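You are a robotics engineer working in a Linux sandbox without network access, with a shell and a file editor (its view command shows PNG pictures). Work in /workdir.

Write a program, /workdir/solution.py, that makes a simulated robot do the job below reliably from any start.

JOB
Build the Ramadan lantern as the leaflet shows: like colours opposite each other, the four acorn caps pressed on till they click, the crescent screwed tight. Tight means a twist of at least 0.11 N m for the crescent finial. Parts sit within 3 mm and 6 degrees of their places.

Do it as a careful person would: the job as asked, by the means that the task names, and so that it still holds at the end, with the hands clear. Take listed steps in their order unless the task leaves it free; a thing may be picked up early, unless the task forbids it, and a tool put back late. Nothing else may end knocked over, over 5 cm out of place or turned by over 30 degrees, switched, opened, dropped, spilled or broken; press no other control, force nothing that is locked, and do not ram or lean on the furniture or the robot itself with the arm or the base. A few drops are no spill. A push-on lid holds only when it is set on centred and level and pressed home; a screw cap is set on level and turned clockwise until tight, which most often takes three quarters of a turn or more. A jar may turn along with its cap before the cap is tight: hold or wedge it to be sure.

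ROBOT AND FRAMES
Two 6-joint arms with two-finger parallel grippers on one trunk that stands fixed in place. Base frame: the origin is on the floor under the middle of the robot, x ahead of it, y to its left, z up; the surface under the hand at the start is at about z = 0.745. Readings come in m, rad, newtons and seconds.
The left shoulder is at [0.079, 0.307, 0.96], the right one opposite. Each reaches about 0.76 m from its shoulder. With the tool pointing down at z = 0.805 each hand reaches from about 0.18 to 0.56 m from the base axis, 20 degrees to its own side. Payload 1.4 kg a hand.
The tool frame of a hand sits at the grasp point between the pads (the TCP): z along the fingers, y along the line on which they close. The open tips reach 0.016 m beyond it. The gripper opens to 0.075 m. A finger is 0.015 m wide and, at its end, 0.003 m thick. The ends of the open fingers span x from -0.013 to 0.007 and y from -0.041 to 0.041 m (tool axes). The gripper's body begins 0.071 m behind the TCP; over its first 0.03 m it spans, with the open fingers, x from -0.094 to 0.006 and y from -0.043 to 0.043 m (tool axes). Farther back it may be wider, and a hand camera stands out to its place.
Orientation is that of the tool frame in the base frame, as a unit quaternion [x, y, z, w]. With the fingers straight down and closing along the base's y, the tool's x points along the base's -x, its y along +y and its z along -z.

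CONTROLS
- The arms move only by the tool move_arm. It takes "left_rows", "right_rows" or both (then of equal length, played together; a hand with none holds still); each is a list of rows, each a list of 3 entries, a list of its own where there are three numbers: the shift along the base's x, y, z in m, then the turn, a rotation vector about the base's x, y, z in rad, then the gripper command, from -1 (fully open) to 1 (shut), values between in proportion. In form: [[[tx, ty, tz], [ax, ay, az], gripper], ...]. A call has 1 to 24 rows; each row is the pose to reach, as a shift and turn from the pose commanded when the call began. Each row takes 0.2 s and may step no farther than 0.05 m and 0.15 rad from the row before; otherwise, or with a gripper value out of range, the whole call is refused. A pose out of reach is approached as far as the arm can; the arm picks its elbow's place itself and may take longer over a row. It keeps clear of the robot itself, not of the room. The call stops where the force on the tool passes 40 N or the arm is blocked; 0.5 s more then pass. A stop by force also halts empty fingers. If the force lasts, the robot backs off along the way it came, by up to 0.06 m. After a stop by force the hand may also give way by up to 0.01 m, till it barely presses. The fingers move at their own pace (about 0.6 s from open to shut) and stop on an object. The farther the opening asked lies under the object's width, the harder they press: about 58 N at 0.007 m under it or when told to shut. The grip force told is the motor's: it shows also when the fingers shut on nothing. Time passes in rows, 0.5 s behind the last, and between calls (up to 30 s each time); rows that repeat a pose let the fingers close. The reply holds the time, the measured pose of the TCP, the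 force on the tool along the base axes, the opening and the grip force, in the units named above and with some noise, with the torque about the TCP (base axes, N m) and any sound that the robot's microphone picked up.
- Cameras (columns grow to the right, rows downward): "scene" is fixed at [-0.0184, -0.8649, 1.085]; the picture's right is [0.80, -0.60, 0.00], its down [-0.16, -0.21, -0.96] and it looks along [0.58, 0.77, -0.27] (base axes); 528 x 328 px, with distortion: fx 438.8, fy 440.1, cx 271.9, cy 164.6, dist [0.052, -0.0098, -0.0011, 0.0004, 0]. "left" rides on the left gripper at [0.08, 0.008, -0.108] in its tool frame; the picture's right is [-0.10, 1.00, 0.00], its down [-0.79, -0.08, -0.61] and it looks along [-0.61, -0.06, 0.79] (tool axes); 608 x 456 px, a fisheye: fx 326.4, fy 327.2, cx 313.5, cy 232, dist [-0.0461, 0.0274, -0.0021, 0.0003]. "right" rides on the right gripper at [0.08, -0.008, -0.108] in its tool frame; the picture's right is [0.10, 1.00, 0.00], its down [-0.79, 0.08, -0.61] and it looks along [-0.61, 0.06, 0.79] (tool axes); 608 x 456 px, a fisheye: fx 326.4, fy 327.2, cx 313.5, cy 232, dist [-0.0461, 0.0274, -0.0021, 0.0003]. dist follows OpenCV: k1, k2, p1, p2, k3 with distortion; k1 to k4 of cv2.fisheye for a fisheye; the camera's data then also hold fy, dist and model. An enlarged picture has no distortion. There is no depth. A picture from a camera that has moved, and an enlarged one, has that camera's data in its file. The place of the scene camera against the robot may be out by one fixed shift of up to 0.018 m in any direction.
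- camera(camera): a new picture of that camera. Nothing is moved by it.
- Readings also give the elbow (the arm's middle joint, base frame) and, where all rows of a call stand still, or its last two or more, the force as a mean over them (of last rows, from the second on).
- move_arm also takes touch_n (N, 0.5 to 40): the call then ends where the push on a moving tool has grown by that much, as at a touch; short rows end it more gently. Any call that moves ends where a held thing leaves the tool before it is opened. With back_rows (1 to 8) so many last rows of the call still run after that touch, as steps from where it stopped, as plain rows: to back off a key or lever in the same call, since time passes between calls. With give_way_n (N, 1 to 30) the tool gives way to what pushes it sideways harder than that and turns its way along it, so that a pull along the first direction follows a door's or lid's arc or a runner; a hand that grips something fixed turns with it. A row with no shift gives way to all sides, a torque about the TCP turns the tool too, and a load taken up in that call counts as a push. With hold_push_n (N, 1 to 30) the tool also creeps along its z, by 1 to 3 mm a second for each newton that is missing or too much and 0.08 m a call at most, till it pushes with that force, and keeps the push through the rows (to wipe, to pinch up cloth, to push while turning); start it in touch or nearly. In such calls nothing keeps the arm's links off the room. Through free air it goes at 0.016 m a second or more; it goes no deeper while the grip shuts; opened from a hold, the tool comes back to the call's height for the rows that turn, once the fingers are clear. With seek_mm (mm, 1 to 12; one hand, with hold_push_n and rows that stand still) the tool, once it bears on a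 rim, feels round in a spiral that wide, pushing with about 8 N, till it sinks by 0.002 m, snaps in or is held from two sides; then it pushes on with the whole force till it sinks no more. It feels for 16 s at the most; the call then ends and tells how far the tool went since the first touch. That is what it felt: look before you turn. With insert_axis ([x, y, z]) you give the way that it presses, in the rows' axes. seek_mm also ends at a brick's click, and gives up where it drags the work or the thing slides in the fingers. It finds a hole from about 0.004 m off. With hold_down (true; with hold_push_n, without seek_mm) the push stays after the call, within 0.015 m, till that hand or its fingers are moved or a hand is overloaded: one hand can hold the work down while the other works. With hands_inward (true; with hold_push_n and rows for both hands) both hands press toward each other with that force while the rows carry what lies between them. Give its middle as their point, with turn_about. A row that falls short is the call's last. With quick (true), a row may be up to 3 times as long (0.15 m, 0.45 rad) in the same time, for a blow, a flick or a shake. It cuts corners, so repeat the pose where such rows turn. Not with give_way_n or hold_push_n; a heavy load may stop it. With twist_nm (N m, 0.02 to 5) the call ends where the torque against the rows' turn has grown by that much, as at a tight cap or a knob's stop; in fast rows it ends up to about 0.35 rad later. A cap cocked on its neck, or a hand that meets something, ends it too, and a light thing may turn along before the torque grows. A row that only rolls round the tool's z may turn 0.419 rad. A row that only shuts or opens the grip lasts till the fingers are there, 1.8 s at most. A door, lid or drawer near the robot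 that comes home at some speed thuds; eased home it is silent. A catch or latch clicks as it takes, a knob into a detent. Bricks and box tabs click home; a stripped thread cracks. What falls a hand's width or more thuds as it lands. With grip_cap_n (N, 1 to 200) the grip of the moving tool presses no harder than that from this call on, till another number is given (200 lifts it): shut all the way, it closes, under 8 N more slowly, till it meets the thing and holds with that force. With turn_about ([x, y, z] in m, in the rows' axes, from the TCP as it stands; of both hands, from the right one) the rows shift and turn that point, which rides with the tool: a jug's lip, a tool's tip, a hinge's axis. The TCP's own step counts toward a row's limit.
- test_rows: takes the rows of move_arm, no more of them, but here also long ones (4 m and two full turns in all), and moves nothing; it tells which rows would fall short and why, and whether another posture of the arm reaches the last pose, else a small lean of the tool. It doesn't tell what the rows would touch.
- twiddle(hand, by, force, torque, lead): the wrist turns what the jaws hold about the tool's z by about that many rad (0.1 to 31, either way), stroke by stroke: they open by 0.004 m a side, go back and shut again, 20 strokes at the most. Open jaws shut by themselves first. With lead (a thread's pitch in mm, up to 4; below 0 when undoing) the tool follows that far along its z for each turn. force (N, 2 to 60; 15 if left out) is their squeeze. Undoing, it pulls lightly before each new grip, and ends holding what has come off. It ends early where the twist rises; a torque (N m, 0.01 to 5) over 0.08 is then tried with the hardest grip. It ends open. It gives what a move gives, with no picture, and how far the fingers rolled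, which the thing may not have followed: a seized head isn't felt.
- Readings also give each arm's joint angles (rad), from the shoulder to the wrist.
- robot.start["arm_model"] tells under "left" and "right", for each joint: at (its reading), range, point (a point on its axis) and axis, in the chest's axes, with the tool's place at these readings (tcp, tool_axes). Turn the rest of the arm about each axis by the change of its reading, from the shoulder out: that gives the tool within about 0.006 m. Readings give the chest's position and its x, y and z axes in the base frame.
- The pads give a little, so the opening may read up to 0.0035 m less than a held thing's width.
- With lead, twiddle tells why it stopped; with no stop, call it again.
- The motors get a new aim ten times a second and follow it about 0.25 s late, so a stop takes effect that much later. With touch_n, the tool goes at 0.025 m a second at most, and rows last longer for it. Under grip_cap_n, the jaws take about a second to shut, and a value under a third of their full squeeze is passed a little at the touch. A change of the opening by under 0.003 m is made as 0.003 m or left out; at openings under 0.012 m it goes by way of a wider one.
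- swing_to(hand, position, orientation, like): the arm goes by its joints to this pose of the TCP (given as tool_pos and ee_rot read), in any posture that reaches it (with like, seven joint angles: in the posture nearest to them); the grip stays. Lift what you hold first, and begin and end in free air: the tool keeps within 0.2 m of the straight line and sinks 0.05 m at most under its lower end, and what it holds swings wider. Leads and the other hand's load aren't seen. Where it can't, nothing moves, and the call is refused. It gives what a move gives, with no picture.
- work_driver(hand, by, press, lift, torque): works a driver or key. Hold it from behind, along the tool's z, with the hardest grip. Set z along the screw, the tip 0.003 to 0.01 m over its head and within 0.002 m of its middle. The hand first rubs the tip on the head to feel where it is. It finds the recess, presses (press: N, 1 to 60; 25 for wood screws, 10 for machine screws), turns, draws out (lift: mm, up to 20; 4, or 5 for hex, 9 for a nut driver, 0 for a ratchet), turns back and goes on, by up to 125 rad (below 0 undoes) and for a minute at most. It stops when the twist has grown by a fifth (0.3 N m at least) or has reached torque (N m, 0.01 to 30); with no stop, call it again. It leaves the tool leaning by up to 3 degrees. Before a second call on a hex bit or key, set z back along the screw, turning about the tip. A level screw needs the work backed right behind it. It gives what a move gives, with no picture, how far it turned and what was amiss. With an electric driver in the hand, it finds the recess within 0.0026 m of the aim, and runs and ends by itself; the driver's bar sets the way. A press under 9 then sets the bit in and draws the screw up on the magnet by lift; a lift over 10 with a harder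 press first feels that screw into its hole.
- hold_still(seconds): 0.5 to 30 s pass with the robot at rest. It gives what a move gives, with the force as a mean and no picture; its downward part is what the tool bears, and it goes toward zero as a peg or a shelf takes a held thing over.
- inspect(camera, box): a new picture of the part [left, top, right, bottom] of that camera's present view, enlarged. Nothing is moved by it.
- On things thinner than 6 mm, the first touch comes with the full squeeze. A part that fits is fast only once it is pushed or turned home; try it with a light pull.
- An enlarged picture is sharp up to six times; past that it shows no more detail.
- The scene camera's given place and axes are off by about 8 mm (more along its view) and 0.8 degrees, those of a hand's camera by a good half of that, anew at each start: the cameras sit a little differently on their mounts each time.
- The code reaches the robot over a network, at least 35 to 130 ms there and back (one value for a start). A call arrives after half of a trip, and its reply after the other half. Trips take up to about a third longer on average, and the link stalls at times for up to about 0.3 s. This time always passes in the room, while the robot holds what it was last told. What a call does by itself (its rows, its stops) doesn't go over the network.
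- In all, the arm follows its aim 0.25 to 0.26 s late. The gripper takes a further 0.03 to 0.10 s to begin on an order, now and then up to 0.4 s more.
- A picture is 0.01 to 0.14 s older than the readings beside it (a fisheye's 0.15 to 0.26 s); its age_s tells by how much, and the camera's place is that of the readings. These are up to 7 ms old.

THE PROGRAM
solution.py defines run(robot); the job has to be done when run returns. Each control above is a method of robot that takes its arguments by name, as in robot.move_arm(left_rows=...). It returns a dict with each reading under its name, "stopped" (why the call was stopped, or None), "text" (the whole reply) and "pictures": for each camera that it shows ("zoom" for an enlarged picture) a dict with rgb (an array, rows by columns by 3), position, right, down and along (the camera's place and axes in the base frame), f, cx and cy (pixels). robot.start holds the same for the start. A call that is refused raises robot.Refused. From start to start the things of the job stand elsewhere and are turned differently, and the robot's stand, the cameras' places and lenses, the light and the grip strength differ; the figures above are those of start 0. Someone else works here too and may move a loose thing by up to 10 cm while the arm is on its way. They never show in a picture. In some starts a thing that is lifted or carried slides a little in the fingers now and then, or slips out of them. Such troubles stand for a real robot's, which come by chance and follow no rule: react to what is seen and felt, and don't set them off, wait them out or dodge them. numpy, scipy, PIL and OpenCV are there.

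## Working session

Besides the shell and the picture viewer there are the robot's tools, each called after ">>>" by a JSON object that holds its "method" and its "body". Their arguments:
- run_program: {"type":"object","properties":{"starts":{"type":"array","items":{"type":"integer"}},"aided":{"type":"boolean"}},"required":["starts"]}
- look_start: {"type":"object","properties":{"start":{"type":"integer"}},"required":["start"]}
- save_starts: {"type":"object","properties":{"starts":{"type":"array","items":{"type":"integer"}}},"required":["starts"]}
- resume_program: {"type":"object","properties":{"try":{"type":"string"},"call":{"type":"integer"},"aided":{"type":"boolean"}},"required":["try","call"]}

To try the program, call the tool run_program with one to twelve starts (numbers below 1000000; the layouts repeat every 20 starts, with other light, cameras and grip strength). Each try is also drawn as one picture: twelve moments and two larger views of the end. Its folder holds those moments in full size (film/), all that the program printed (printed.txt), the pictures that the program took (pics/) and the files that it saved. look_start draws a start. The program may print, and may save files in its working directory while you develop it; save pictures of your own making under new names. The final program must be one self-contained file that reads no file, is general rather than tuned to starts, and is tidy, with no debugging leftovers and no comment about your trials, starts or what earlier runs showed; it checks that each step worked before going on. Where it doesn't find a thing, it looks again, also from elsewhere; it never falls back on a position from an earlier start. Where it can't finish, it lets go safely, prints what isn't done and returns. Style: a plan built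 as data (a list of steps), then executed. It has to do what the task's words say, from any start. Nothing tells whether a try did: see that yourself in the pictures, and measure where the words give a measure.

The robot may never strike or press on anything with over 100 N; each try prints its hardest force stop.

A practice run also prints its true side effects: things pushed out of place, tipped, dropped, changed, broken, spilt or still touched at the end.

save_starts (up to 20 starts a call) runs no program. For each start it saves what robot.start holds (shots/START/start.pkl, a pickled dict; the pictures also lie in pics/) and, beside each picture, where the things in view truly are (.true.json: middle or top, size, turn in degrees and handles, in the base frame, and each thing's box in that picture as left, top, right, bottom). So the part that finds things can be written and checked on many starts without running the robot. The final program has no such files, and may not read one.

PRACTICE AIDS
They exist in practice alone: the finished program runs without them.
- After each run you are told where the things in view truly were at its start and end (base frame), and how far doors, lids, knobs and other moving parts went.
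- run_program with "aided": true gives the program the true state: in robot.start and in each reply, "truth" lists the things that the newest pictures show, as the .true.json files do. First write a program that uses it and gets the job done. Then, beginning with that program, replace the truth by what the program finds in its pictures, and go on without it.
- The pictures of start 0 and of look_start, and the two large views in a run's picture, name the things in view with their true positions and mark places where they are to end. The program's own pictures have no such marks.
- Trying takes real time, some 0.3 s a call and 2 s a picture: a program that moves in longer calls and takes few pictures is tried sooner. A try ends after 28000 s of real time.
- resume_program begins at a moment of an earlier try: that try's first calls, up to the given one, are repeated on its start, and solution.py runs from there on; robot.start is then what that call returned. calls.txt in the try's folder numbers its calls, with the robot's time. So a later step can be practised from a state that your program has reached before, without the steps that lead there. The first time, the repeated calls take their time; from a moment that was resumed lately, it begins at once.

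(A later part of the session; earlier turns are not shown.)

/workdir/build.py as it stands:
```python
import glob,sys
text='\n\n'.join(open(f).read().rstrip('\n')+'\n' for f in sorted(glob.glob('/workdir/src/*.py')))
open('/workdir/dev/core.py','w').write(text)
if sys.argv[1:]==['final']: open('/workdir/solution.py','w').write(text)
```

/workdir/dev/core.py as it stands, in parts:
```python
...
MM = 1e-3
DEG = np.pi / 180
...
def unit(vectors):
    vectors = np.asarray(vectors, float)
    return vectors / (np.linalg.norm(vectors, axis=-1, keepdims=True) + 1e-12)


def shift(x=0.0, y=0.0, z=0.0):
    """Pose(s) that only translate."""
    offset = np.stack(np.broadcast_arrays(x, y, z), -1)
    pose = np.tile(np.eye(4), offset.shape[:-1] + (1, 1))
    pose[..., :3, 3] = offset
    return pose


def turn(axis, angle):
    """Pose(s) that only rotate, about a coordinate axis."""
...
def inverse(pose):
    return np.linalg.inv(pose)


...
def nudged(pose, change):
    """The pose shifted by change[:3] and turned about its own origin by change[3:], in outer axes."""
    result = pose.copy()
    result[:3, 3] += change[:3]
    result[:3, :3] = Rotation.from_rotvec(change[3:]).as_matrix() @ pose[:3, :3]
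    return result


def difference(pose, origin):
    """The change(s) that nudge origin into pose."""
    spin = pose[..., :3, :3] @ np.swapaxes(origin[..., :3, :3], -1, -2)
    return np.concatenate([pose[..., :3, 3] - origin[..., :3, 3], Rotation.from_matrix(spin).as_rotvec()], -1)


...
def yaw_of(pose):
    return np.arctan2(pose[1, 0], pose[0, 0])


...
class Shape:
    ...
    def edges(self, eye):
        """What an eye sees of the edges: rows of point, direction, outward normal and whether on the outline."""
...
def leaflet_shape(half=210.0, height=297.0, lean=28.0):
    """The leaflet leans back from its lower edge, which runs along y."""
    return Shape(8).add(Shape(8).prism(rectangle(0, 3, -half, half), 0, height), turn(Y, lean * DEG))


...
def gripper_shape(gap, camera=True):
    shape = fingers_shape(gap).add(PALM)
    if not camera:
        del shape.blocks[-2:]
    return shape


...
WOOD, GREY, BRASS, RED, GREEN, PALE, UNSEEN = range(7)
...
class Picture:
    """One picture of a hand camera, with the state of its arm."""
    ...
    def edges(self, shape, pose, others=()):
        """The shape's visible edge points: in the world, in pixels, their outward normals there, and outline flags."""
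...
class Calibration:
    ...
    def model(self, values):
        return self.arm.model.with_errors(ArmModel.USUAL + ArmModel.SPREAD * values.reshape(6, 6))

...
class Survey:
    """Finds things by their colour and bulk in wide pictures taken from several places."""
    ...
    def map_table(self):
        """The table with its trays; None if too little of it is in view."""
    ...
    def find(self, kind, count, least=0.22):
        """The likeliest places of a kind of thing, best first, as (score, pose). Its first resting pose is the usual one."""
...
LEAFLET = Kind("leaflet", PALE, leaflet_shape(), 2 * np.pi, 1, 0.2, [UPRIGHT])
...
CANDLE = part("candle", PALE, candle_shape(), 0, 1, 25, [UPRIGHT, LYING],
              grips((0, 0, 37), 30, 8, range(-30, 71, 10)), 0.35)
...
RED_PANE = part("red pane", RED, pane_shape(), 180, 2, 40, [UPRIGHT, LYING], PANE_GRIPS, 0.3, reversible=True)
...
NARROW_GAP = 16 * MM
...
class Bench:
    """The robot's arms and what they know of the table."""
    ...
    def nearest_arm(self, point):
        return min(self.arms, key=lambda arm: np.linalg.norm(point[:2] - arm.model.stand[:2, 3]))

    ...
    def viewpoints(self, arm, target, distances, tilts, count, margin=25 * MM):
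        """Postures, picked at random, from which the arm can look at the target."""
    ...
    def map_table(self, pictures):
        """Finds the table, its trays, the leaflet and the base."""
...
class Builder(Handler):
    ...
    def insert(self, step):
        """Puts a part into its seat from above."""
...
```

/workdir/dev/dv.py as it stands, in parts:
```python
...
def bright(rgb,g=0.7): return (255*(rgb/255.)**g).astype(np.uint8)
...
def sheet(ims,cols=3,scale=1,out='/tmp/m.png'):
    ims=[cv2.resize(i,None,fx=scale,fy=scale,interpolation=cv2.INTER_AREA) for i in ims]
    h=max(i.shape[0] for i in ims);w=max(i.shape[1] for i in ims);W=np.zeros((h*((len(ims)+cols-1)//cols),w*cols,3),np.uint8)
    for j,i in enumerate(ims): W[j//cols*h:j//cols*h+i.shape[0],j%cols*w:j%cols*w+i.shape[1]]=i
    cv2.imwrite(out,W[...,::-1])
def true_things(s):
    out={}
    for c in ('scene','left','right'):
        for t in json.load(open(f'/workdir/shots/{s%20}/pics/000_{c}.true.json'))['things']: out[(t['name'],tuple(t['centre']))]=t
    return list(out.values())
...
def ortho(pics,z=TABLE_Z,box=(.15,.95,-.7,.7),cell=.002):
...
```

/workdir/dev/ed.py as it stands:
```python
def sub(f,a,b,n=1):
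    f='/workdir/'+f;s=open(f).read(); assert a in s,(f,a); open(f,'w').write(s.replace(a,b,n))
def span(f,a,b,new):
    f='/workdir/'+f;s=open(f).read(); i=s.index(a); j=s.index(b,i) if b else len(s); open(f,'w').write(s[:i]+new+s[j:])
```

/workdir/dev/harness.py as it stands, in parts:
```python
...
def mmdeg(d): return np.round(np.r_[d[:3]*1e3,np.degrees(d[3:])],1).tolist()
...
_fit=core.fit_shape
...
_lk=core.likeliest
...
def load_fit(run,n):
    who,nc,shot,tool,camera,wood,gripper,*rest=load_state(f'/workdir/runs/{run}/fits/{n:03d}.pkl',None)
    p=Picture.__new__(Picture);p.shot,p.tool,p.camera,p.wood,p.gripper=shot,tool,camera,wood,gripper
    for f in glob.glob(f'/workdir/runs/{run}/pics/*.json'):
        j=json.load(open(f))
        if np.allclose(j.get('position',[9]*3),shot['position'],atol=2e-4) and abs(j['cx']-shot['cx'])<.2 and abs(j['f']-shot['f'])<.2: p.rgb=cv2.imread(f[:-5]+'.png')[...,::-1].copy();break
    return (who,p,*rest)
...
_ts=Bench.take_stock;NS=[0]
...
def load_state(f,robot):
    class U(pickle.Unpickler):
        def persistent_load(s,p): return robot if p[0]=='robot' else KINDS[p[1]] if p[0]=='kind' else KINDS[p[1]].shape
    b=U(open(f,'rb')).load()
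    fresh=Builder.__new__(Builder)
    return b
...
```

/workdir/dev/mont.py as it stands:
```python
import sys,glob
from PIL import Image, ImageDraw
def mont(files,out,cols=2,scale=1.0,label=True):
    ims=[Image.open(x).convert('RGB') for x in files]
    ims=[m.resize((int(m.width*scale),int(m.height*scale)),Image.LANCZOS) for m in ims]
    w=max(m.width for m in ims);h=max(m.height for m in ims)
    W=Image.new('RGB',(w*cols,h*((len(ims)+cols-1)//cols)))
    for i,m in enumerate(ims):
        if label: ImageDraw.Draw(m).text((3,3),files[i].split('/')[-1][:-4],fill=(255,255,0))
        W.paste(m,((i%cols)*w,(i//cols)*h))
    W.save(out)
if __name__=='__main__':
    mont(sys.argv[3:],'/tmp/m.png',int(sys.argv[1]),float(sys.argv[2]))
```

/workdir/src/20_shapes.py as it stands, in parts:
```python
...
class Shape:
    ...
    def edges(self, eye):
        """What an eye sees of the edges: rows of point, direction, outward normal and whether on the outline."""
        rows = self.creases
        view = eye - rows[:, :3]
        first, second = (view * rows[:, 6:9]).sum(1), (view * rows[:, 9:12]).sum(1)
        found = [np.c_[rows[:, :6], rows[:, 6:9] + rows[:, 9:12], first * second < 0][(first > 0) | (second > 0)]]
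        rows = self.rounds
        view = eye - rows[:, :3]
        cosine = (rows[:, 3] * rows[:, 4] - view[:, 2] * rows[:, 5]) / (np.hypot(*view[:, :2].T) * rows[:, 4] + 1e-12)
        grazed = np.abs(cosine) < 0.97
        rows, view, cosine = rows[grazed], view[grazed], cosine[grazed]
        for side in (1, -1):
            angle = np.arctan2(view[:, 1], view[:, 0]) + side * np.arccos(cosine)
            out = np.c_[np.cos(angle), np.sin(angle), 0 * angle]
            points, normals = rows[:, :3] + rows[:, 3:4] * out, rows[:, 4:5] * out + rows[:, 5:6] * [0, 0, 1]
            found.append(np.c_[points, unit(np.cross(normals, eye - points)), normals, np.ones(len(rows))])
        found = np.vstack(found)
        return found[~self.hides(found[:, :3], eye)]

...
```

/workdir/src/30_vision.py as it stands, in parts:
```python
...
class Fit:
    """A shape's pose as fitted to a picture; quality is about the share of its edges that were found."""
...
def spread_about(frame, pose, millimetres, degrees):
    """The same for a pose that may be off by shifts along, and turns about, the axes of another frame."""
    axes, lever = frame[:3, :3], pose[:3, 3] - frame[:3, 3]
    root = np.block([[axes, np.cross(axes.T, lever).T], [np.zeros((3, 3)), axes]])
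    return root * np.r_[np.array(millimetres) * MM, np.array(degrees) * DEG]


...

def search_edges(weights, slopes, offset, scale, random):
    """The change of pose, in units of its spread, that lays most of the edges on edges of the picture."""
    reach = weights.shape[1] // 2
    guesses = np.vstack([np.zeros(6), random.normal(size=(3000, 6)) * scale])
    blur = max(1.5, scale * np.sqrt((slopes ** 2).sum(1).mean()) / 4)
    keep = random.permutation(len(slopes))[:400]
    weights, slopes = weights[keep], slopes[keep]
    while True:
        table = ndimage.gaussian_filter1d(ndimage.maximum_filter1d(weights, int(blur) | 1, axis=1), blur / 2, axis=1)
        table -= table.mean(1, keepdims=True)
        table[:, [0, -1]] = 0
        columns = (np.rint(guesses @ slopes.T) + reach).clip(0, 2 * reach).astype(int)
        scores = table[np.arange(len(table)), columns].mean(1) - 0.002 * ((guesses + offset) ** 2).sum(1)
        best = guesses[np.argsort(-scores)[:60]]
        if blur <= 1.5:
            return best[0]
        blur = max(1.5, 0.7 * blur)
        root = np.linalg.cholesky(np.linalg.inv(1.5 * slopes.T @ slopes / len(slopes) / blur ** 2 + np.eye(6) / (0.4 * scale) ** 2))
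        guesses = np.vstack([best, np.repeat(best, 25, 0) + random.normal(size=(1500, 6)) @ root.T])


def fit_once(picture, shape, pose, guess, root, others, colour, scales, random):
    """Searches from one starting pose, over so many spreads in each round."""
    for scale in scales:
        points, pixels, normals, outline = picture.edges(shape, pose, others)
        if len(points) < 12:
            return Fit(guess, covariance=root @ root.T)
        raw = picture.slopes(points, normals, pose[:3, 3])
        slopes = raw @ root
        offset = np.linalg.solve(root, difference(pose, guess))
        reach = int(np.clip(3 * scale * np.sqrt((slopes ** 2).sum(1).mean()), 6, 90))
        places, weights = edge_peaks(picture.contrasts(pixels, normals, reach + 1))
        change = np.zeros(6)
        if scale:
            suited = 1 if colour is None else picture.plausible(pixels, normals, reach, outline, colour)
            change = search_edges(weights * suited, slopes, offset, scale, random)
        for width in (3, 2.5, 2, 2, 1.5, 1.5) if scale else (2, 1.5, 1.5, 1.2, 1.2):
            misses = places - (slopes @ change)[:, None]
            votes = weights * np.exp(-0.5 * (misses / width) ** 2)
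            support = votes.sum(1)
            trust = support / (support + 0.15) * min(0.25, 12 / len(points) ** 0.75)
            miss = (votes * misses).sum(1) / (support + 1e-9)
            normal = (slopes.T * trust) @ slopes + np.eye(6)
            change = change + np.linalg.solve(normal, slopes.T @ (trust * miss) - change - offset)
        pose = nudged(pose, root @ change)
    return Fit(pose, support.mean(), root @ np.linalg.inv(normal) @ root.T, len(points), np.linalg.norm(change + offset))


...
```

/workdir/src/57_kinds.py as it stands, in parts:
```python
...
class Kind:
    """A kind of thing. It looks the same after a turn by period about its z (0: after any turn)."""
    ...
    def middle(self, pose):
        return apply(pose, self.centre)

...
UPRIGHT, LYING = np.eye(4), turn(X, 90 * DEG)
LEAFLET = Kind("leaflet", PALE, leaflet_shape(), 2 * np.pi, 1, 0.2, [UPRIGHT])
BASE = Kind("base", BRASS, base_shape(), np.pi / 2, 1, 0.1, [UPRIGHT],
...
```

```bash
cd /workdir && rm -f /tmp/m.png && python3 dev/mont.py 3 0.8 runs/022_start14/fits/{057,058,059,060,062,065}.jpg
```

```text
(no output)
```

View /tmp/m.png

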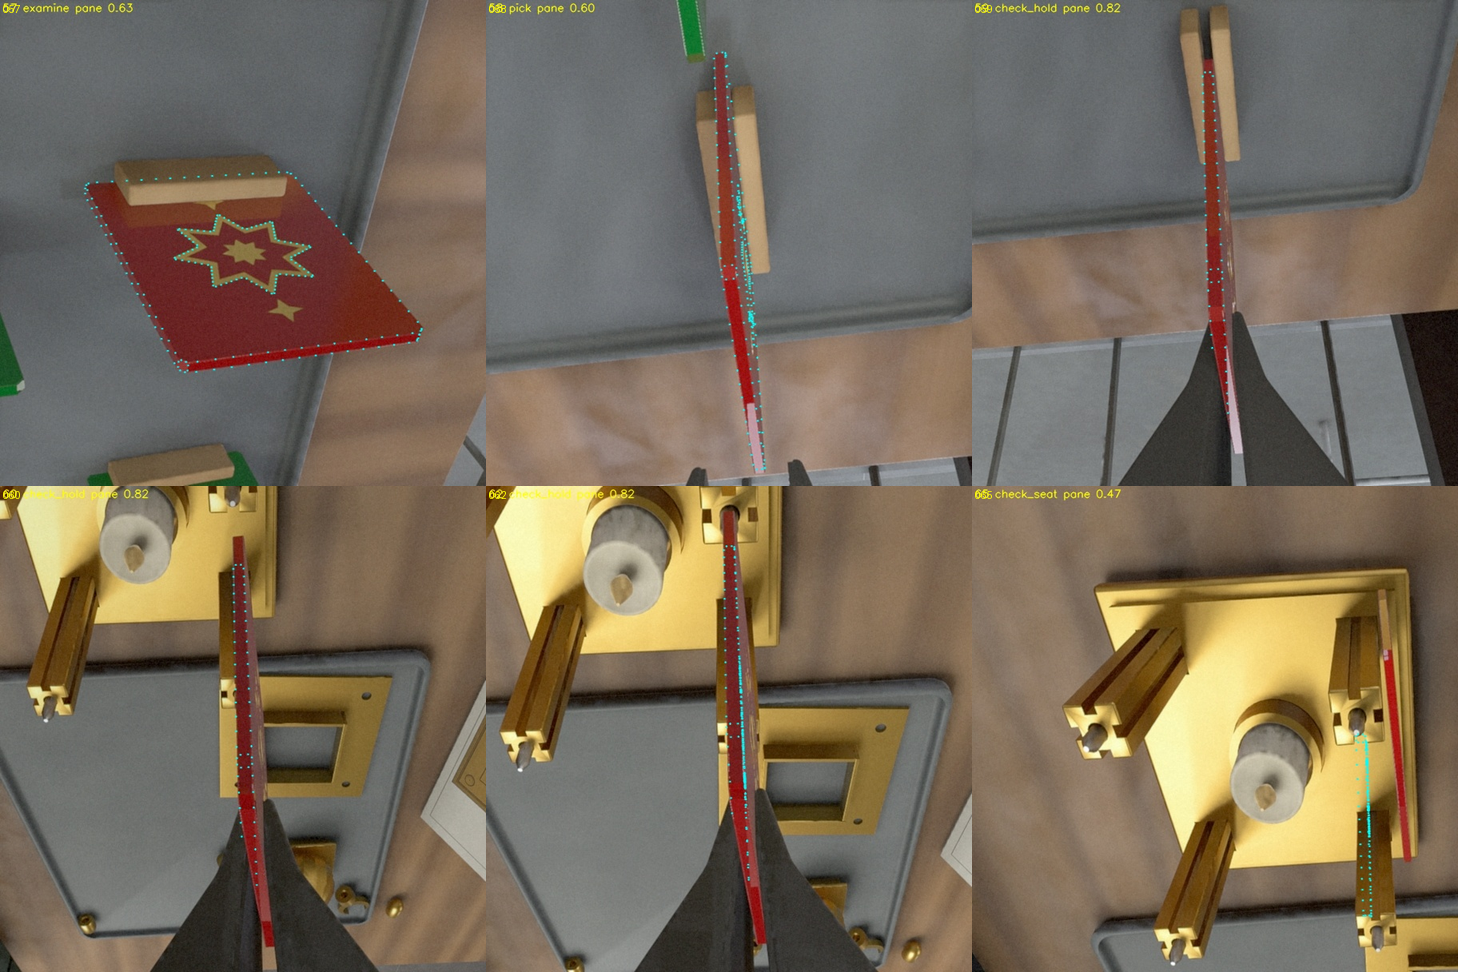

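```bash
cd /workdir && export OMP_NUM_THREADS=1 OPENBLAS_NUM_THREADS=1 && cat > /tmp/a1.py <<'E'
import sys; sys.path.insert(0,'/workdir/dev')
from harness import *
b=load_state('/workdir/runs/022_start11/state03.pkl',None)
print(b.table.near,b.table.left,b.table.right,b.lantern[:3,3],[(p[:2,3],h) for p,h in b.table.trays])
for t in b.loose: print(t.kind.name,t.middle,t.pose[2,2])
for s,p in b.fixtures: print(len(s.blocks),p[:3,3],np.degrees(yaw_of(p)))
t=[t for t in b.loose if t.kind is CANDLE][0];arm=b.nearest_arm(t.middle);print(arm.name,b.active.name)
size=np.ptp(CANDLE.shape.corners,axis=0).max()
print(len(b.viewpoints(arm,t.middle,(0.18 + 0.4 * size, 0.21 + 0.6 * size), (-15, 35), 12)))
print(arm.model.errors.round(4))
E
python3 /tmp/a1.py; head -5 runs/022_start11/log.txt; cat runs/022_start0/calls.txt | tail -12 | cut -c1-150; cat dev/dv.py
```

```text
0.252 0.6779999999999999 -0.453 [0.361 0.085 0.745] [(array([ 0.495, -0.166]), array([0.159, 0.148])), (array([0.495, 0.42 ]), array([0.149, 0.162]))]
top plate [ 0.556 -0.08   0.758] 1.0
dome [ 0.599 -0.255  0.787] 1.0
red pane [0.429 0.509 0.794] 1.0
red pane [0.567 0.405 0.794] 1.0
green pane [0.557 0.509 0.794] 1.0
green pane [0.435 0.401 0.794] 1.0
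pillar [0.397 0.303 0.797] 1.0
pillar [0.463 0.305 0.797] 1.0
pillar [0.723 0.069 0.792] 1.0
pillar [0.693 0.023 0.792] 1.0
candle [ 0.773 -0.041  0.776] 1.0
crescent [ 0.497 -0.214  0.756] -0.1736481776669303
acorn cap [ 0.481 -0.245  0.757] 6.123233995736766e-17
acorn cap [ 0.437 -0.307  0.757] 6.123233995736766e-17
acorn cap [ 0.393 -0.183  0.757] 6.123233995736766e-17
acorn cap [ 0.423 -0.187  0.757] 6.123233995736766e-17
4 [ 0.495 -0.166  0.745] 90.0
4 [0.495 0.42  0.745] 0.9548413157463076
1 [0.693 0.165 0.745] 179.50915305595746
2 [0.429 0.509 0.75 ] 95.40124973699444
2 [0.567 0.405 0.75 ] 115.48572336583538
2 [0.557 0.509 0.75 ] 85.35901292257398
2 [0.435 0.401 0.75 ] 90.3801313297842
right left
0
[[-0.025 -0.015  0.004  0.026 -0.032  0.051]
 [ 0.    -0.006 -0.005 -0.003  0.004 -0.001]
 [ 0.003  0.002  0.003  0.001  0.004  0.003]
 [ 0.     0.002  0.001  0.004 -0.003  0.   ]
 [ 0.    -0.003 -0.001 -0.016 -0.011  0.008]
 [ 0.002  0.     0.003 -0.001 -0.01   0.001]]
   0.0 STEP 0 look over the table
 137.3  stock [0.498 0.122] [('plate', 556, -80), ('dome', 599, -255), ('pane', 429, 509), ('pane', 567, 405), ('pane', 557, 509), ('pane', 435, 401), ('pillar', 397, 303), ('pillar', 463, 305), ('pillar', 723, 69), ('pillar', 693, 23), ('holder', 393, -45), ('candle', 773, -41), ('crescent', 497, -214), ('cap', 481, -245), ('cap', 437, -307), ('cap', 393, -183), ('cap', 423, -187)]
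 137.3 STEP 1 draw the base within reach
 137.3  > drag left [0.498 0.122] 111 -> [0.35  0.092] 153
 157.2    fit001 sight_lantern base q0.72 n572 s1.4 [0.1, -1.2, -0.3, -0.1, 0.1, -0.2] far+0.00
26 31.7 s camera
27 35.0 s move_arm
28 35.0 s camera
29 38.5 s move_arm
30 38.5 s camera
31 44.0 s move_arm
32 45.0 s move_arm
33 45.0 s camera
34 49.1 s move_arm
35 49.2 s camera
36 53.6 s move_arm
37 53.7 s camera
"""dev helpers"""
import sys; sys.path.insert(0,'/workdir/dev')
from core import *
import core, pickle, json, time, glob
np.set_printoptions(precision=3,suppress=True,linewidth=170)
def bright(rgb,g=0.7): return (255*(rgb/255.)**g).astype(np.uint8)
def draw(pic,items,k=1,others=(),crop=None,size=400):
    """items: [(shape,pose)] ; crop=True -> crop round first item"""
    allp=[pic.edges(s,p,others)[1] for s,p in items]
    im=bright(pic.rgb);o=np.zeros(2)
    if crop and len(allp[0]):
        lo,hi=allp[0].min(0),allp[0].max(0);h=int((hi-lo).max()/2*1.15+6);c=((lo+hi)/2).astype(int)
        im=cv2.getRectSubPix(im,(2*h+1,2*h+1),(float(c[0]),float(c[1])));o=c-h;k=size/(2*h+1)
    im=cv2.resize(im,None,fx=k,fy=k,interpolation=cv2.INTER_CUBIC)
    for j,uv in enumerate(allp):
        for p in uv: cv2.circle(im,tuple(np.rint(((p-o+.5)*k-.5)*16).astype(int).tolist()),10,[(0,255,255),(255,0,255),(0,255,0)][j%3],-1,cv2.LINE_AA,4)
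    return im
def label(im,t):
    im=np.ascontiguousarray(im);cv2.putText(im,t,(3,14),cv2.FONT_HERSHEY_SIMPLEX,0.45,(255,255,0),1,cv2.LINE_AA);return im
def sheet(ims,cols=3,scale=1,out='/tmp/m.png'):
    ims=[cv2.resize(i,None,fx=scale,fy=scale,interpolation=cv2.INTER_AREA) for i in ims]
    h=max(i.shape[0] for i in ims);w=max(i.shape[1] for i in ims);W=np.zeros((h*((len(ims)+cols-1)//cols),w*cols,3),np.uint8)
    for j,i in enumerate(ims): W[j//cols*h:j//cols*h+i.shape[0],j%cols*w:j%cols*w+i.shape[1]]=i
    cv2.imwrite(out,W[...,::-1])
def true_things(s):
    out={}
    for c in ('scene','left','right'):
        for t in json.load(open(f'/workdir/shots/{s%20}/pics/000_{c}.true.json'))['things']: out[(t['name'],tuple(t['centre']))]=t
    return list(out.values())
def true_pose(t): return shift(t['centre'][0],t['centre'][1],t['foot_top_z'][0])@turn(Z,t['yaw']*DEG)
class FakeRobot:
    def __init__(s,n): s.start=pickle.load(open(f'/workdir/shots/{n}/start.pkl','rb'))
class _R: pass
def load_survey(f,calibrated=True):
    L=pickle.load(open(f,'rb'));r=_R();r.start=L['start'];arms={h:Arm(r,h) for h in ('right','left')}
    if calibrated:
        for h,a in arms.items():
            c=Calibration(a,L['base'])
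            for e in L['cal']:
                if e[0]==h:
                    p=Picture(e[1],a.model,e[2],e[3],e[4]);c.sightings.append((e[2],e[3],e[5],np.linalg.cholesky(np.linalg.inv(4*e[6].covariance+VIEW_NOISE)).T));last=p,Fit(p.camera@e[5],1,None,e[6].covariance)
            c.sightings.pop();c.add(*last)
    return L,arms,[Picture(e[1],arms[e[0]].model,e[2],e[3],e[4]) for e in L['survey']]
import inspect as _insp
from scipy.spatial import cKDTree
def dims_of(make): return {k:v.default for k,v in _insp.signature(make).parameters.items()}
def refine(make,groups,free,d=None,noise=spread(.3,.3,.1,.1),root=spread(2,2,2,2),iters=4,prior=1.0,search=(0.5,0,0),verbose=True):
    """groups: list of [pose,[pictures],(others)] one physical placement each. Shared dims; per-view pose noise."""
    d=d or dims_of(make);n=len(free)
    for it in range(iters):
        sh=make(**d);P=[make(**{**d,k:d[k]+0.003}) for k in free];A=np.eye(n)/prior**2;b=np.zeros(n);keep=[]
        for g in groups:
            Ag=np.zeros((n+6,n+6));bg=np.zeros(n+6);Ag[n:,n:]=np.linalg.inv(root@root.T);fits=[]
            for p in g[1]:
                oth=g[2] if len(g)>2 else ()
                f=fit_shape(p,sh,g[0],root if it==0 else 2*noise,oth,(1,.25,0) if it==0 else search);fits.append(f)
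                if f.quality<0.25: continue
                M=f.pose;pts,uv,nr,_=p.edges(sh,M,oth);pl,w=edge_peaks(p.contrasts(uv,nr,7));v=w*np.exp(-.5*(pl/1.8)**2);s=v.sum(1);r=(v*pl).sum(1)/(s+1e-9);w=s/(s+.15)/4
                J6=p.slopes(pts,nr,M[:3,3]);Mi=inverse(M);eye=apply(Mi,p.camera[:3,3]);loc=apply(Mi,pts);Jd=[]
                E1=sh.edges(eye);E1=E1[cKDTree(E1[:,:3]).query(loc)[1]];sc=[1,1,1,.01,.01,.01]
                for s2 in P:
                    E2=s2.edges(eye);dP=E2[cKDTree(E2[:,:6]*sc).query(E1[:,:6]*sc)[1],:3]-loc;dP[np.linalg.norm(dP,axis=1)>1e-4]=0
                    Jd.append((J6[:,:3]*(dP@M[:3,:3].T)).sum(1)/0.003)
                Jf=np.c_[np.array(Jd).T.reshape(len(r),n),J6];r=r+J6@difference(M,g[0]);Jn=J6@noise
                Ann=(Jn.T*w)@Jn+np.eye(6);Anf=(Jn.T*w)@Jf
                Ag+=(Jf.T*w)@Jf-Anf.T@np.linalg.solve(Ann,Anf);bg+=Jf.T@(w*r)-Anf.T@np.linalg.solve(Ann,Jn.T@(w*r))
            K=np.linalg.solve(Ag[n:,n:],Ag[n:,:n]);k0=np.linalg.solve(Ag[n:,n:],bg[n:]);A+=Ag[:n,:n]-Ag[:n,n:]@K;b+=bg[:n]-Ag[:n,n:]@k0;keep.append((K,k0,fits))
        x=np.linalg.solve(A,b) if n else np.zeros(0);d={**d,**{k:round(float(d[k]+e),2) for k,e in zip(free,x)}}
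        for g,(K,k0,_) in zip(groups,keep): g[0]=nudged(g[0],k0-K@x)
    if verbose: print({k:d[k] for k in free},'q',[np.round([f.quality for f in k[2]],2).tolist() for k in keep][:3])
    return d,[k[2] for k in keep]
def ortho(pics,z=TABLE_Z,box=(.15,.95,-.7,.7),cell=.002):
    gx,gy=np.meshgrid(np.arange(box[1],box[0],-cell),np.arange(box[3],box[2],-cell),indexing='ij');P=np.stack([gx,gy,0*gx+z],-1);out=[]
    for p in pics:
        uv=p.project(P).astype(np.float32);im=cv2.remap(p.rgb,uv,None,cv2.INTER_LINEAR).astype(np.float32)
        Li=inverse(p.tool);h=p.gripper.hides(apply(Li,P[::4,::4].reshape(-1,3)),apply(Li,p.camera[:3,3])).reshape(P[::4,::4].shape[:2])
        h=cv2.resize(cv2.dilate(h.astype(np.uint8),np.ones((3,3))),gx.shape[::-1])>0
        im[h|~p.contains(uv)|(np.linalg.norm(P-p.camera[:3,3],axis=2)>.6)]=np.nan;out.append(im)
    import warnings
    with warnings.catch_warnings():
        warnings.simplefilter('ignore');return np.nan_to_num(np.nanmedian(out,0)).astype(np.uint8)
```

```bash
cd /workdir && export OMP_NUM_THREADS=1 OPENBLAS_NUM_THREADS=1 && ls runs/022_start0 runs/022_start11; ls runs/*/survey1.pkl; cat >> dev/harness.py <<'E'
def load_pics(run,n=1):
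    L,lantern,built=load_state(f'/workdir/runs/{run}/survey{n}.pkl',None);out=[]
    for shot,joints,strain,wood,tool,camera in L:
        p=Picture.__new__(Picture);p.shot,p.joints,p.strain,p.wood,p.tool,p.camera=shot,joints,strain,wood,tool,camera;p.rgb=np.asarray(shot['rgb']);p.gripper=gripper_shape(NARROW_GAP,camera=False);out.append(p)
    return out,lantern,built
E
cat > /tmp/a2.py <<'E'
import sys; sys.path.insert(0,'/workdir/dev')
from harness import *
ims=[]
for run in sys.argv[1:]:
    pics,l,_=load_pics(run);s=Survey(pics);f=s.find(LEAFLET,3)
    print(run,[(round(a,2),p[:2,3],round(np.degrees(yaw_of(p)))) for a,p in f])
    ims.append(bright(ortho(pics)))
sheet(ims,2)
E
rm -f /tmp/m.png; python3 /tmp/a2.py 022_start11 021_start11 022_start5 022_start14
```

```text
runs/022_start0:
calls.pkl
calls.txt
film
film.png
log.txt
pics
printed.txt
solution.py
state00.pkl

runs/022_start11:
calls.pkl
calls.txt
film
film.png
fits
log.txt
pics
printed.txt
solution.py
state00.pkl
state01.pkl
state02.pkl
state03.pkl
survey1.pkl
runs/019_start0/survey1.pkl
runs/019_start11/survey1.pkl
runs/020_start0/survey1.pkl
runs/020_start11/survey1.pkl
runs/020_start14/survey1.pkl
runs/021_start0/survey1.pkl
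runs/021_start11/survey1.pkl
runs/022_start11/survey1.pkl
runs/022_start14/survey1.pkl
runs/022_start5/survey1.pkl
022_start11 [(np.float64(0.59), array([0.693, 0.165]), 180)]
021_start11 [(np.float64(0.58), array([0.693, 0.171]), 177)]
022_start5 [(np.float64(0.55), array([ 0.627, -0.087]), -1)]
022_start14 [(np.float64(0.56), array([0.561, 0.015]), -5)]
```

View /tmp/m.png

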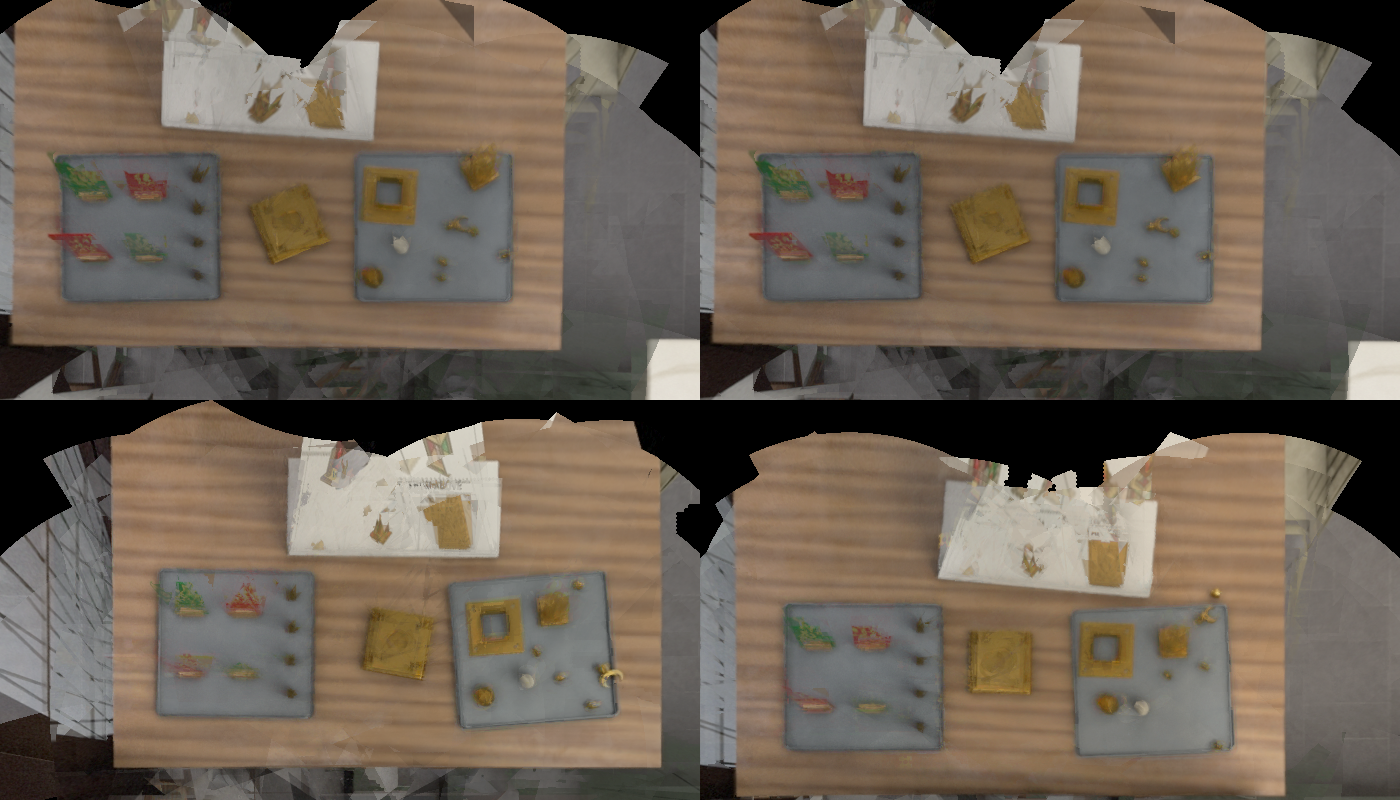

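```bash
cd /workdir && export OMP_NUM_THREADS=1 OPENBLAS_NUM_THREADS=1 PYTHONPATH=dev && python3 - <<'E'
from ed import *
sub('src/57_kinds.py','LEAFLET = Kind("leaflet", PALE, leaflet_shape(), 2 * np.pi, 1, 0.2, [UPRIGHT])','LEAFLET = Kind("leaflet", PALE, leaflet_shape(), 80 * DEG, 1, 0.2, [turn(Z, -40 * DEG)])   # it faces the robot')
E
python3 build.py; cat > /tmp/a3.py <<'E'
import sys; sys.path.insert(0,'/workdir/dev')
from harness import *
for f in sorted(glob.glob('/workdir/runs/*/survey1.pkl')):
    run=f.split('/')[-2];pics,l,_=load_pics(run);b=Bench.__new__(Bench);b.built=[];b.lantern=None;s=b.map_table(pics);import harness;harness._ts(b,s)
    T=true_things(int(run.split('start')[1]));p=b.fixtures[-1][1]
    off=np.mean([b.lantern[:2,3]-t['centre'][:2] for t in T if 'base' in t['name']],0)
    bad=[(t.kind.name,t.middle[:2]) for t in b.loose if min([np.linalg.norm(t.middle[:2]-off-u['centre'][:2]) for u in T if t.kind.name.split()[-1] in u['name']]+[1])>.02]
    print(run,p[:2,3],round(np.degrees(yaw_of(p))),len(b.loose),bad)
E
python3 /tmp/a3.py
```

```text
Traceback (most recent call last):
  File "/tmp/a3.py", line 2, in <module>
    from harness import *
  File "/workdir/dev/harness.py", line 3, in <module>
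    from dv import *
  File "/workdir/dev/dv.py", line 3, in <module>
    from core import *
  File "/workdir/dev/core.py", line 12, in <module>
    import cv2
ModuleNotFoundError: No module named 'cv2'
```

```bash
cd /workdir && export OMP_NUM_THREADS=1 OPENBLAS_NUM_THREADS=1 && echo $PYTHONPATH && python3 /tmp/a3.py
```

```text
019_start0 [ 0.609 -0.015] -2 17 [('crescent', array([ 0.361, -0.295])), ('acorn cap', array([ 0.555, -0.361]))]
019_start11 [0.669 0.171] -7 17 [('crescent', array([ 0.497, -0.214])), ('acorn cap', array([ 0.425, -0.185]))]
020_start0 [ 0.609 -0.015] -2 17 [('crescent', array([ 0.359, -0.295])), ('acorn cap', array([ 0.553, -0.361]))]
020_start11 [0.669 0.159] -5 17 [('crescent', array([ 0.493, -0.216])), ('acorn cap', array([ 0.419, -0.187]))]
020_start14 [ 0.561 -0.003] -5 17 [('crescent', array([ 0.511, -0.311])), ('acorn cap', array([ 0.257, -0.331]))]
021_start0 [ 0.615 -0.015] -5 17 [('crescent', array([ 0.359, -0.297])), ('acorn cap', array([ 0.555, -0.363]))]
021_start11 [0.669 0.159] -5 17 [('crescent', array([ 0.495, -0.216])), ('acorn cap', array([ 0.421, -0.187]))]
022_start11 [0.669 0.159] -5 17 [('crescent', array([ 0.497, -0.214])), ('acorn cap', array([ 0.423, -0.187]))]
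022_start14 [0.561 0.003] -5 17 [('crescent', array([ 0.513, -0.311])), ('acorn cap', array([ 0.259, -0.331]))]
022_start5 [ 0.627 -0.075] 0 17 [('crescent', array([ 0.395, -0.503])), ('acorn cap', array([ 0.573, -0.453]))]
```

```bash
cd /workdir && export OMP_NUM_THREADS=1 OPENBLAS_NUM_THREADS=1 && cat > /tmp/a4.py <<'E'
import sys; sys.path.insert(0,'/workdir/dev')
from harness import *
ims=[]
for n in (59,60,68,69,71,77,78,80):
    who,p,shape,guess,roots,others,col=load_fit('022_start14',n)
    if n in (59,68,77): H=inverse(p.tool)@guess
    uv=p.edges(shape,p.tool@H)[1];c=int(np.median(uv[:,0]));print(n,p.shot['f'],p.rgb.shape)
    ims.append(cv2.resize(bright(p.rgb)[:,c-45:c+45],None,fx=2,fy=1.6,interpolation=cv2.INTER_CUBIC))
sheet(ims,8)
E
rm -f /tmp/m.png; python3 /tmp/a4.py
```

```text
59 703.6 (608, 608, 3)
60 735.2 (608, 608, 3)
68 753.9 (608, 608, 3)
69 748.2 (608, 608, 3)
71 748.2 (608, 608, 3)
77 705.9 (608, 608, 3)
78 789.8 (608, 608, 3)
80 782.1 (608, 608, 3)
```

View /tmp/m.png

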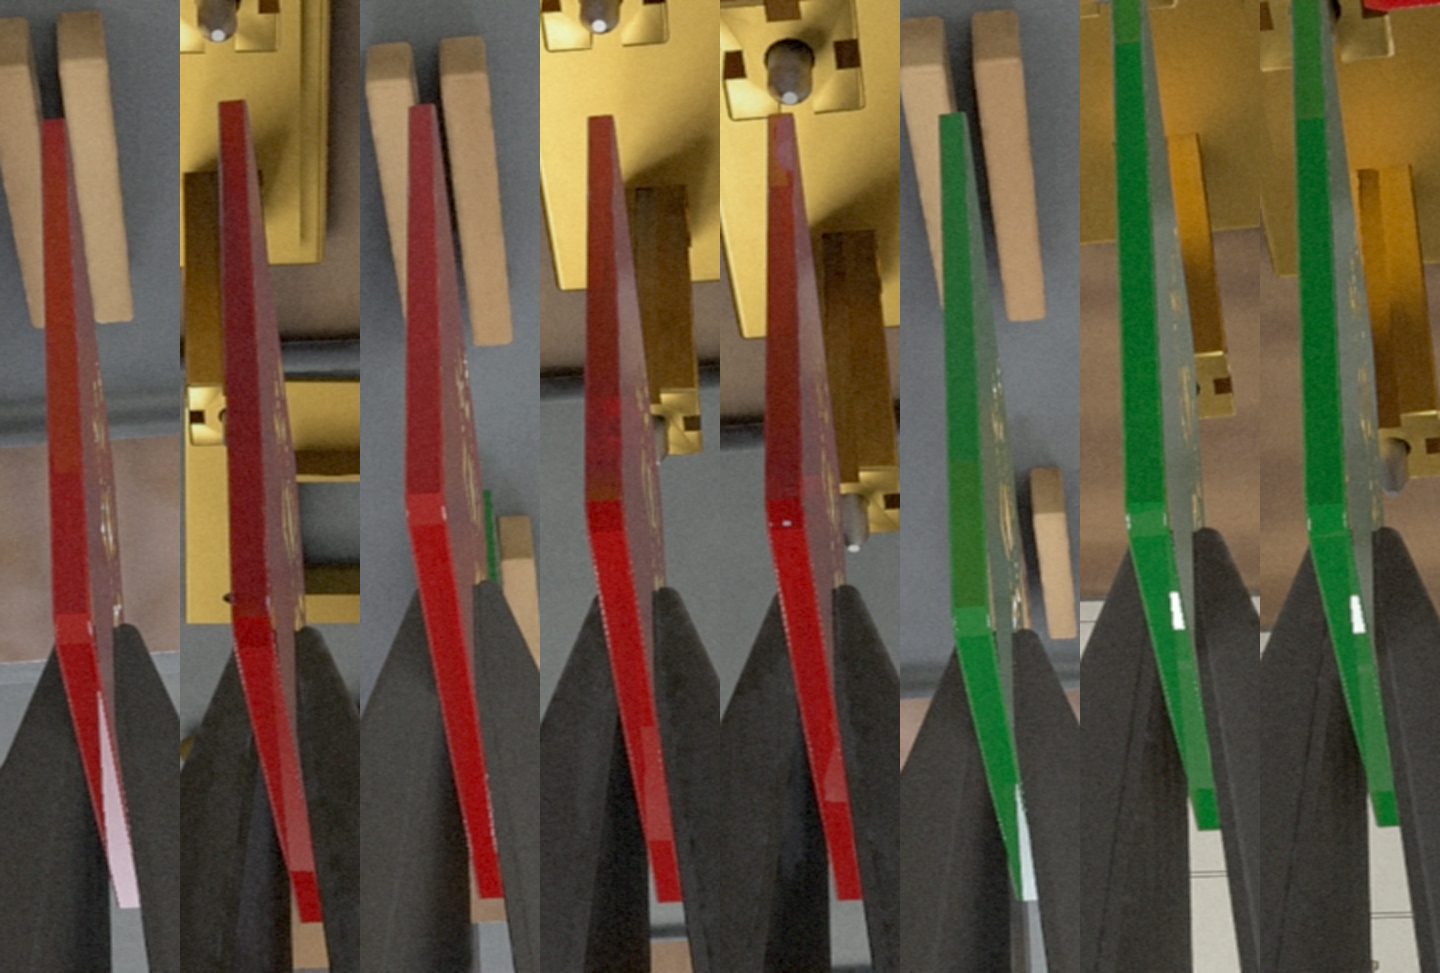

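```bash
cd /workdir && export OMP_NUM_THREADS=1 OPENBLAS_NUM_THREADS=1 && cp src/30_vision.py /tmp/30_old.py && PYTHONPATH=dev python3 - <<'E'
from ed import *
sub('src/20_shapes.py','''        view = eye - rows[:, :3]
        first, second = (view * rows[:, 6:9]).sum(1), (view * rows[:, 9:12]).sum(1)
        found = [np.c_[rows[:, :6], rows[:, 6:9] + rows[:, 9:12], first * second < 0][(first > 0) | (second > 0)]]
''','''        view = unit(eye - rows[:, :3])
        first, second = (view * rows[:, 6:9]).sum(1), (view * rows[:, 9:12]).sum(1)
        seen = np.maximum(first, second) > np.where(first == second, 0.15, 0)
        found = [np.c_[rows[:, :6], rows[:, 6:9] + rows[:, 9:12], first * second < 0][seen]]
''')
f='src/30_vision.py'
sub(f,'''def search_edges(weights, slopes, offset, scale, random):''','''def edge_shares(slopes):
    """How much each edge point counts: the more, the fewer others tell the same about the pose."""
    slopes = slopes * np.repeat([MM, DEG], 3)
    leverage = (slopes @ np.linalg.inv(slopes.T @ slopes + np.eye(6)) * slopes).sum(1)
    shares = (leverage / leverage.sum() + 1 / len(slopes)).clip(max=0.08)
    return shares / shares.sum()


def search_edges(weights, shares, slopes, offset, scale, random):''')
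sub(f,'''    keep = random.permutation(len(slopes))[:400]
''','''    keep = np.searchsorted(np.cumsum(shares), (np.arange(300) + 0.5) / 300)
''')
sub(f,'''        slopes = raw @ root
''','''        slopes, shares = raw @ root, edge_shares(raw)
''')
sub(f,'search_edges(weights * suited, slopes,','search_edges(weights * suited, shares, slopes,')
sub(f,'min(0.25, 12 / len(points) ** 0.75)','shares * min(0.25 * len(points), 12 * len(points) ** 0.25)')
sub(f,'Fit(pose, support.mean(),','Fit(pose, support @ shares,')
E
python3 build.py; cat > /tmp/a5.py <<'E'
import sys; sys.path.insert(0,'/workdir/dev')
from harness import *
import harness
rng=np.random.default_rng(0);R=[]
sh=RED_PANE.shape
for n in (59,60,68,69,71,77):
    who,p,shape,guess,roots,others,col=load_fit('022_start14',n)
    if n in (59,68,77): H=inverse(p.tool)@guess
    T=p.tool@H;pads=p.tool@shift(z=.005)
    def rts(g): return [spread_about(pads,g,*s) for s in (((0.6, 0.4, 0.5), (0.4, 0.5, 0.4)), ((4, 0.7, 4), (1.5, 8, 1.5)))]
    def loc(P): 
        d=inverse(T)@P;return mmdeg(difference(d,np.eye(4)))
    near=harness._fit(p,sh,T,rts(T)[0],others,col,1);far=harness._fit(p,sh,T,rts(T)[1],others,col)
    print(n,'near %.2f'%near.quality,loc(near.pose),'far %.2f'%far.quality,loc(far.pose))
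    for i in range(5):
        g=nudged(T,rts(T)[1]@(rng.normal(size=6)*[.8,.3,.8,.2,.7,.2]))
        f=harness._lk(p,sh,g,rts(g),others,col);print('    ',loc(g),'-> %.2f'%f.quality,loc(f.pose))
E
python3 /tmp/a5.py
```

```text
59 near 0.76 [-0.3, 0.6, 0.3, 0.3, 0.5, -0.3] far 0.80 [3.8, 0.5, -0.3, 0.2, 0.0, -0.1]
     [4.3, -0.0, -2.1, 0.0, -3.0, -0.1] -> 0.77 [5.5, 0.4, -1.3, 0.2, -3.1, -0.2]
     [-0.1, 0.7, 0.7, 0.4, -3.5, 0.1] -> 0.77 [-0.7, 0.6, 1.1, 0.2, 0.2, -0.3]
     [9.6, 0.2, 6.3, 0.2, -3.0, 0.2] -> 0.76 [6.8, 0.3, 0.7, 0.1, -0.7, 0.2]
     [3.5, -0.2, -0.1, -0.3, -3.7, -0.2] -> 0.76 [4.6, 0.4, 0.6, 0.1, -3.8, -0.2]
     [-0.2, 0.4, 1.2, 0.3, -2.6, 0.0] -> 0.74 [-0.0, 0.6, 1.5, 0.1, -2.3, -0.3]
60 near 0.77 [0.7, 0.6, -0.2, 0.2, -0.5, -0.1] far 0.82 [0.3, 0.6, 0.2, 0.2, 0.3, -0.1]
     [1.3, -0.2, 1.6, -0.1, 1.2, -0.2] -> 0.81 [0.4, 0.6, -0.2, 0.2, 0.5, -0.1]
     [12.1, -0.4, -1.7, -0.3, -7.1, -0.6] -> 0.82 [1.1, 0.6, -1.8, 0.3, 1.1, -0.0]
     [-14.5, 0.5, -2.2, 0.3, 8.2, -0.5] -> 0.81 [0.5, 0.6, -0.4, 0.3, 0.6, -0.1]
     [-5.0, 0.8, -3.0, 0.4, -0.0, -0.1] -> 0.83 [0.1, 0.6, 0.6, 0.2, 0.2, -0.1]
     [13.0, -0.3, 0.1, -0.3, -6.6, 0.1] -> 0.77 [6.3, 0.4, 0.0, 0.1, -2.2, 0.1]
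68 near 0.73 [0.4, 0.8, 0.3, 0.3, 0.2, -0.3] far 0.75 [1.3, 0.7, -2.5, 0.3, 0.9, -0.3]
     [-0.1, -0.1, -5.2, 0.1, 1.8, 0.1] -> 0.78 [1.6, 0.6, -5.4, 0.4, 3.9, -0.2]
     [-5.0, 1.2, -2.9, 0.7, 0.3, -0.1] -> 0.75 [2.2, 0.7, -3.4, 0.4, -0.9, -0.4]
     [2.8, 0.5, -6.4, 0.4, -3.7, -0.2] -> 0.75 [1.6, 0.7, -3.3, 0.4, 1.2, -0.4]
     [2.8, 0.6, -0.7, 0.1, -2.1, 0.4] -> 0.74 [1.4, 0.8, -0.9, 0.3, -1.5, -0.4]
     [10.0, -0.2, -1.2, -0.3, -4.2, -0.6] -> 0.78 [1.2, 0.6, -4.1, 0.4, 3.5, -0.2]
69 near 0.76 [0.6, 0.7, 0.3, 0.3, 0.1, -0.4] far 0.78 [1.7, 0.6, -2.7, 0.3, 0.8, -0.3]
     [-1.2, 0.7, 1.6, 0.3, 1.4, -0.3] -> 0.76 [-0.2, 0.7, 1.6, 0.3, 1.1, -0.3]
     [-5.0, 0.5, 4.2, 0.5, 2.8, -0.2] -> 0.78 [0.8, 0.7, -0.0, 0.3, 0.2, -0.4]
     [6.3, 0.3, -2.8, 0.4, -4.0, -0.1] -> 0.79 [2.3, 0.6, -4.4, 0.4, 1.2, -0.3]
     [7.3, 0.1, 3.1, -0.0, -0.4, -0.1] -> 0.74 [15.2, -0.5, 3.5, -0.7, -6.5, 0.5]
     [-7.7, -0.4, -4.8, -0.2, 4.7, -0.4] -> 0.80 [2.6, 0.5, -5.2, 0.4, 1.3, -0.3]
71 near 0.77 [0.8, 0.7, 0.2, 0.2, -0.1, -0.3] far 0.82 [1.8, 0.7, -2.6, 0.3, 0.6, -0.2]
     [-1.4, 0.7, -0.7, 0.4, -0.8, 0.3] -> 0.82 [1.6, 0.7, -2.0, 0.3, 0.5, -0.2]
     [11.9, 0.5, 2.5, 0.3, -5.8, -0.0] -> 0.75 [15.8, -0.7, 1.2, -0.7, -7.8, 0.3]
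     [-11.6, -0.0, 0.0, -0.2, 7.9, -0.4] -> 0.82 [1.9, 0.7, -3.0, 0.3, 0.7, -0.2]
     [4.9, 0.1, 0.3, -0.1, 2.1, -0.1] -> 0.84 [1.8, 0.6, -4.0, 0.4, 2.6, -0.1]
     [3.9, 0.0, 5.7, 0.1, -4.5, -0.3] -> 0.80 [0.9, 0.7, -0.1, 0.3, 0.0, -0.3]
77 near 0.67 [-1.1, 0.8, -0.4, 0.3, 0.4, -0.2] far 0.76 [13.2, 0.2, 1.5, -0.3, -4.8, 1.0]
     [0.0, 0.0, 2.9, -0.0, -0.1, 0.5] -> 0.72 [14.9, 0.1, 3.7, -0.5, -8.5, 1.1]
     [-6.0, 0.8, 3.2, 0.6, 2.9, 0.3] -> 0.70 [-1.2, 0.7, -1.6, 0.4, 2.3, -0.3]
     [3.0, -0.2, -4.9, -0.1, 0.5, 0.4] -> 0.73 [8.1, 0.4, -2.5, 0.1, -2.3, 0.4]
     [-10.6, 0.2, -5.1, 0.0, 5.1, -0.1] -> 0.71 [-1.3, 0.7, -2.4, 0.5, 3.7, -0.3]
     [10.9, -0.5, 3.9, -0.3, -10.8, -0.0] -> 0.75 [19.5, -1.6, 6.2, -0.9, -13.5, -0.9]
```

```bash
cd /workdir && export OMP_NUM_THREADS=1 OPENBLAS_NUM_THREADS=1 && ls /tmp/close.pkl && (python3 /tmp/h1.py 'green pane' 'red pane' pillar > /tmp/o1.txt & python3 /tmp/h1.py 'top plate' 'acorn cap' dome 'candle holder' candle crescent > /tmp/o2.txt; wait; cat /tmp/o1.txt /tmp/o2.txt | cut -c1-420)
```

```text
/tmp/close.pkl
('green pane', True) 44 ok 0.82 med [0.699 0.172] q ok [0.583 0.647] q bad [0.649 0.705] [[7.0, 10.4, 0.6], [10.1, 11.7, 0.7], [5.6, 0.4, 0.7], [7.7, 11.9, 0.6], [2.5, 2.8, 0.6], [3.4, 0.4, 0.6], [3.3, 0.4, 0.6], [3.2, 0.4, 0.7]]
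('pillar', True) 40 ok 1.00 med [0.832 0.257] q ok [0.674 0.723] q bad  []
('red pane', True) 48 ok 0.98 med [0.714 0.217] q ok [0.571 0.645] q bad [0.477 0.477] [[1.8, 12.4, 0.5]]
0.3536122983152216
('acorn cap', True) 72 ok 0.99 med [0.73  0.282] q ok [0.72  0.822] q bad [0.266 0.266] [[13.6, 18.4, 0.3]]
('candle', True) 40 ok 1.00 med [1.029 0.533] q ok [0.638 0.704] q bad  []
('candle holder', True) 40 ok 1.00 med [0.748 0.154] q ok [0.831 0.856] q bad  []
('crescent', True) 44 ok 1.00 med [0.615 0.163] q ok [0.645 0.798] q bad  []
('dome', True) 48 ok 1.00 med [0.602 0.284] q ok [0.63  0.662] q bad  []
('top plate', True) 48 ok 1.00 med [0.884 0.115] q ok [0.691 0.758] q bad  []
0.34008137983818576
```

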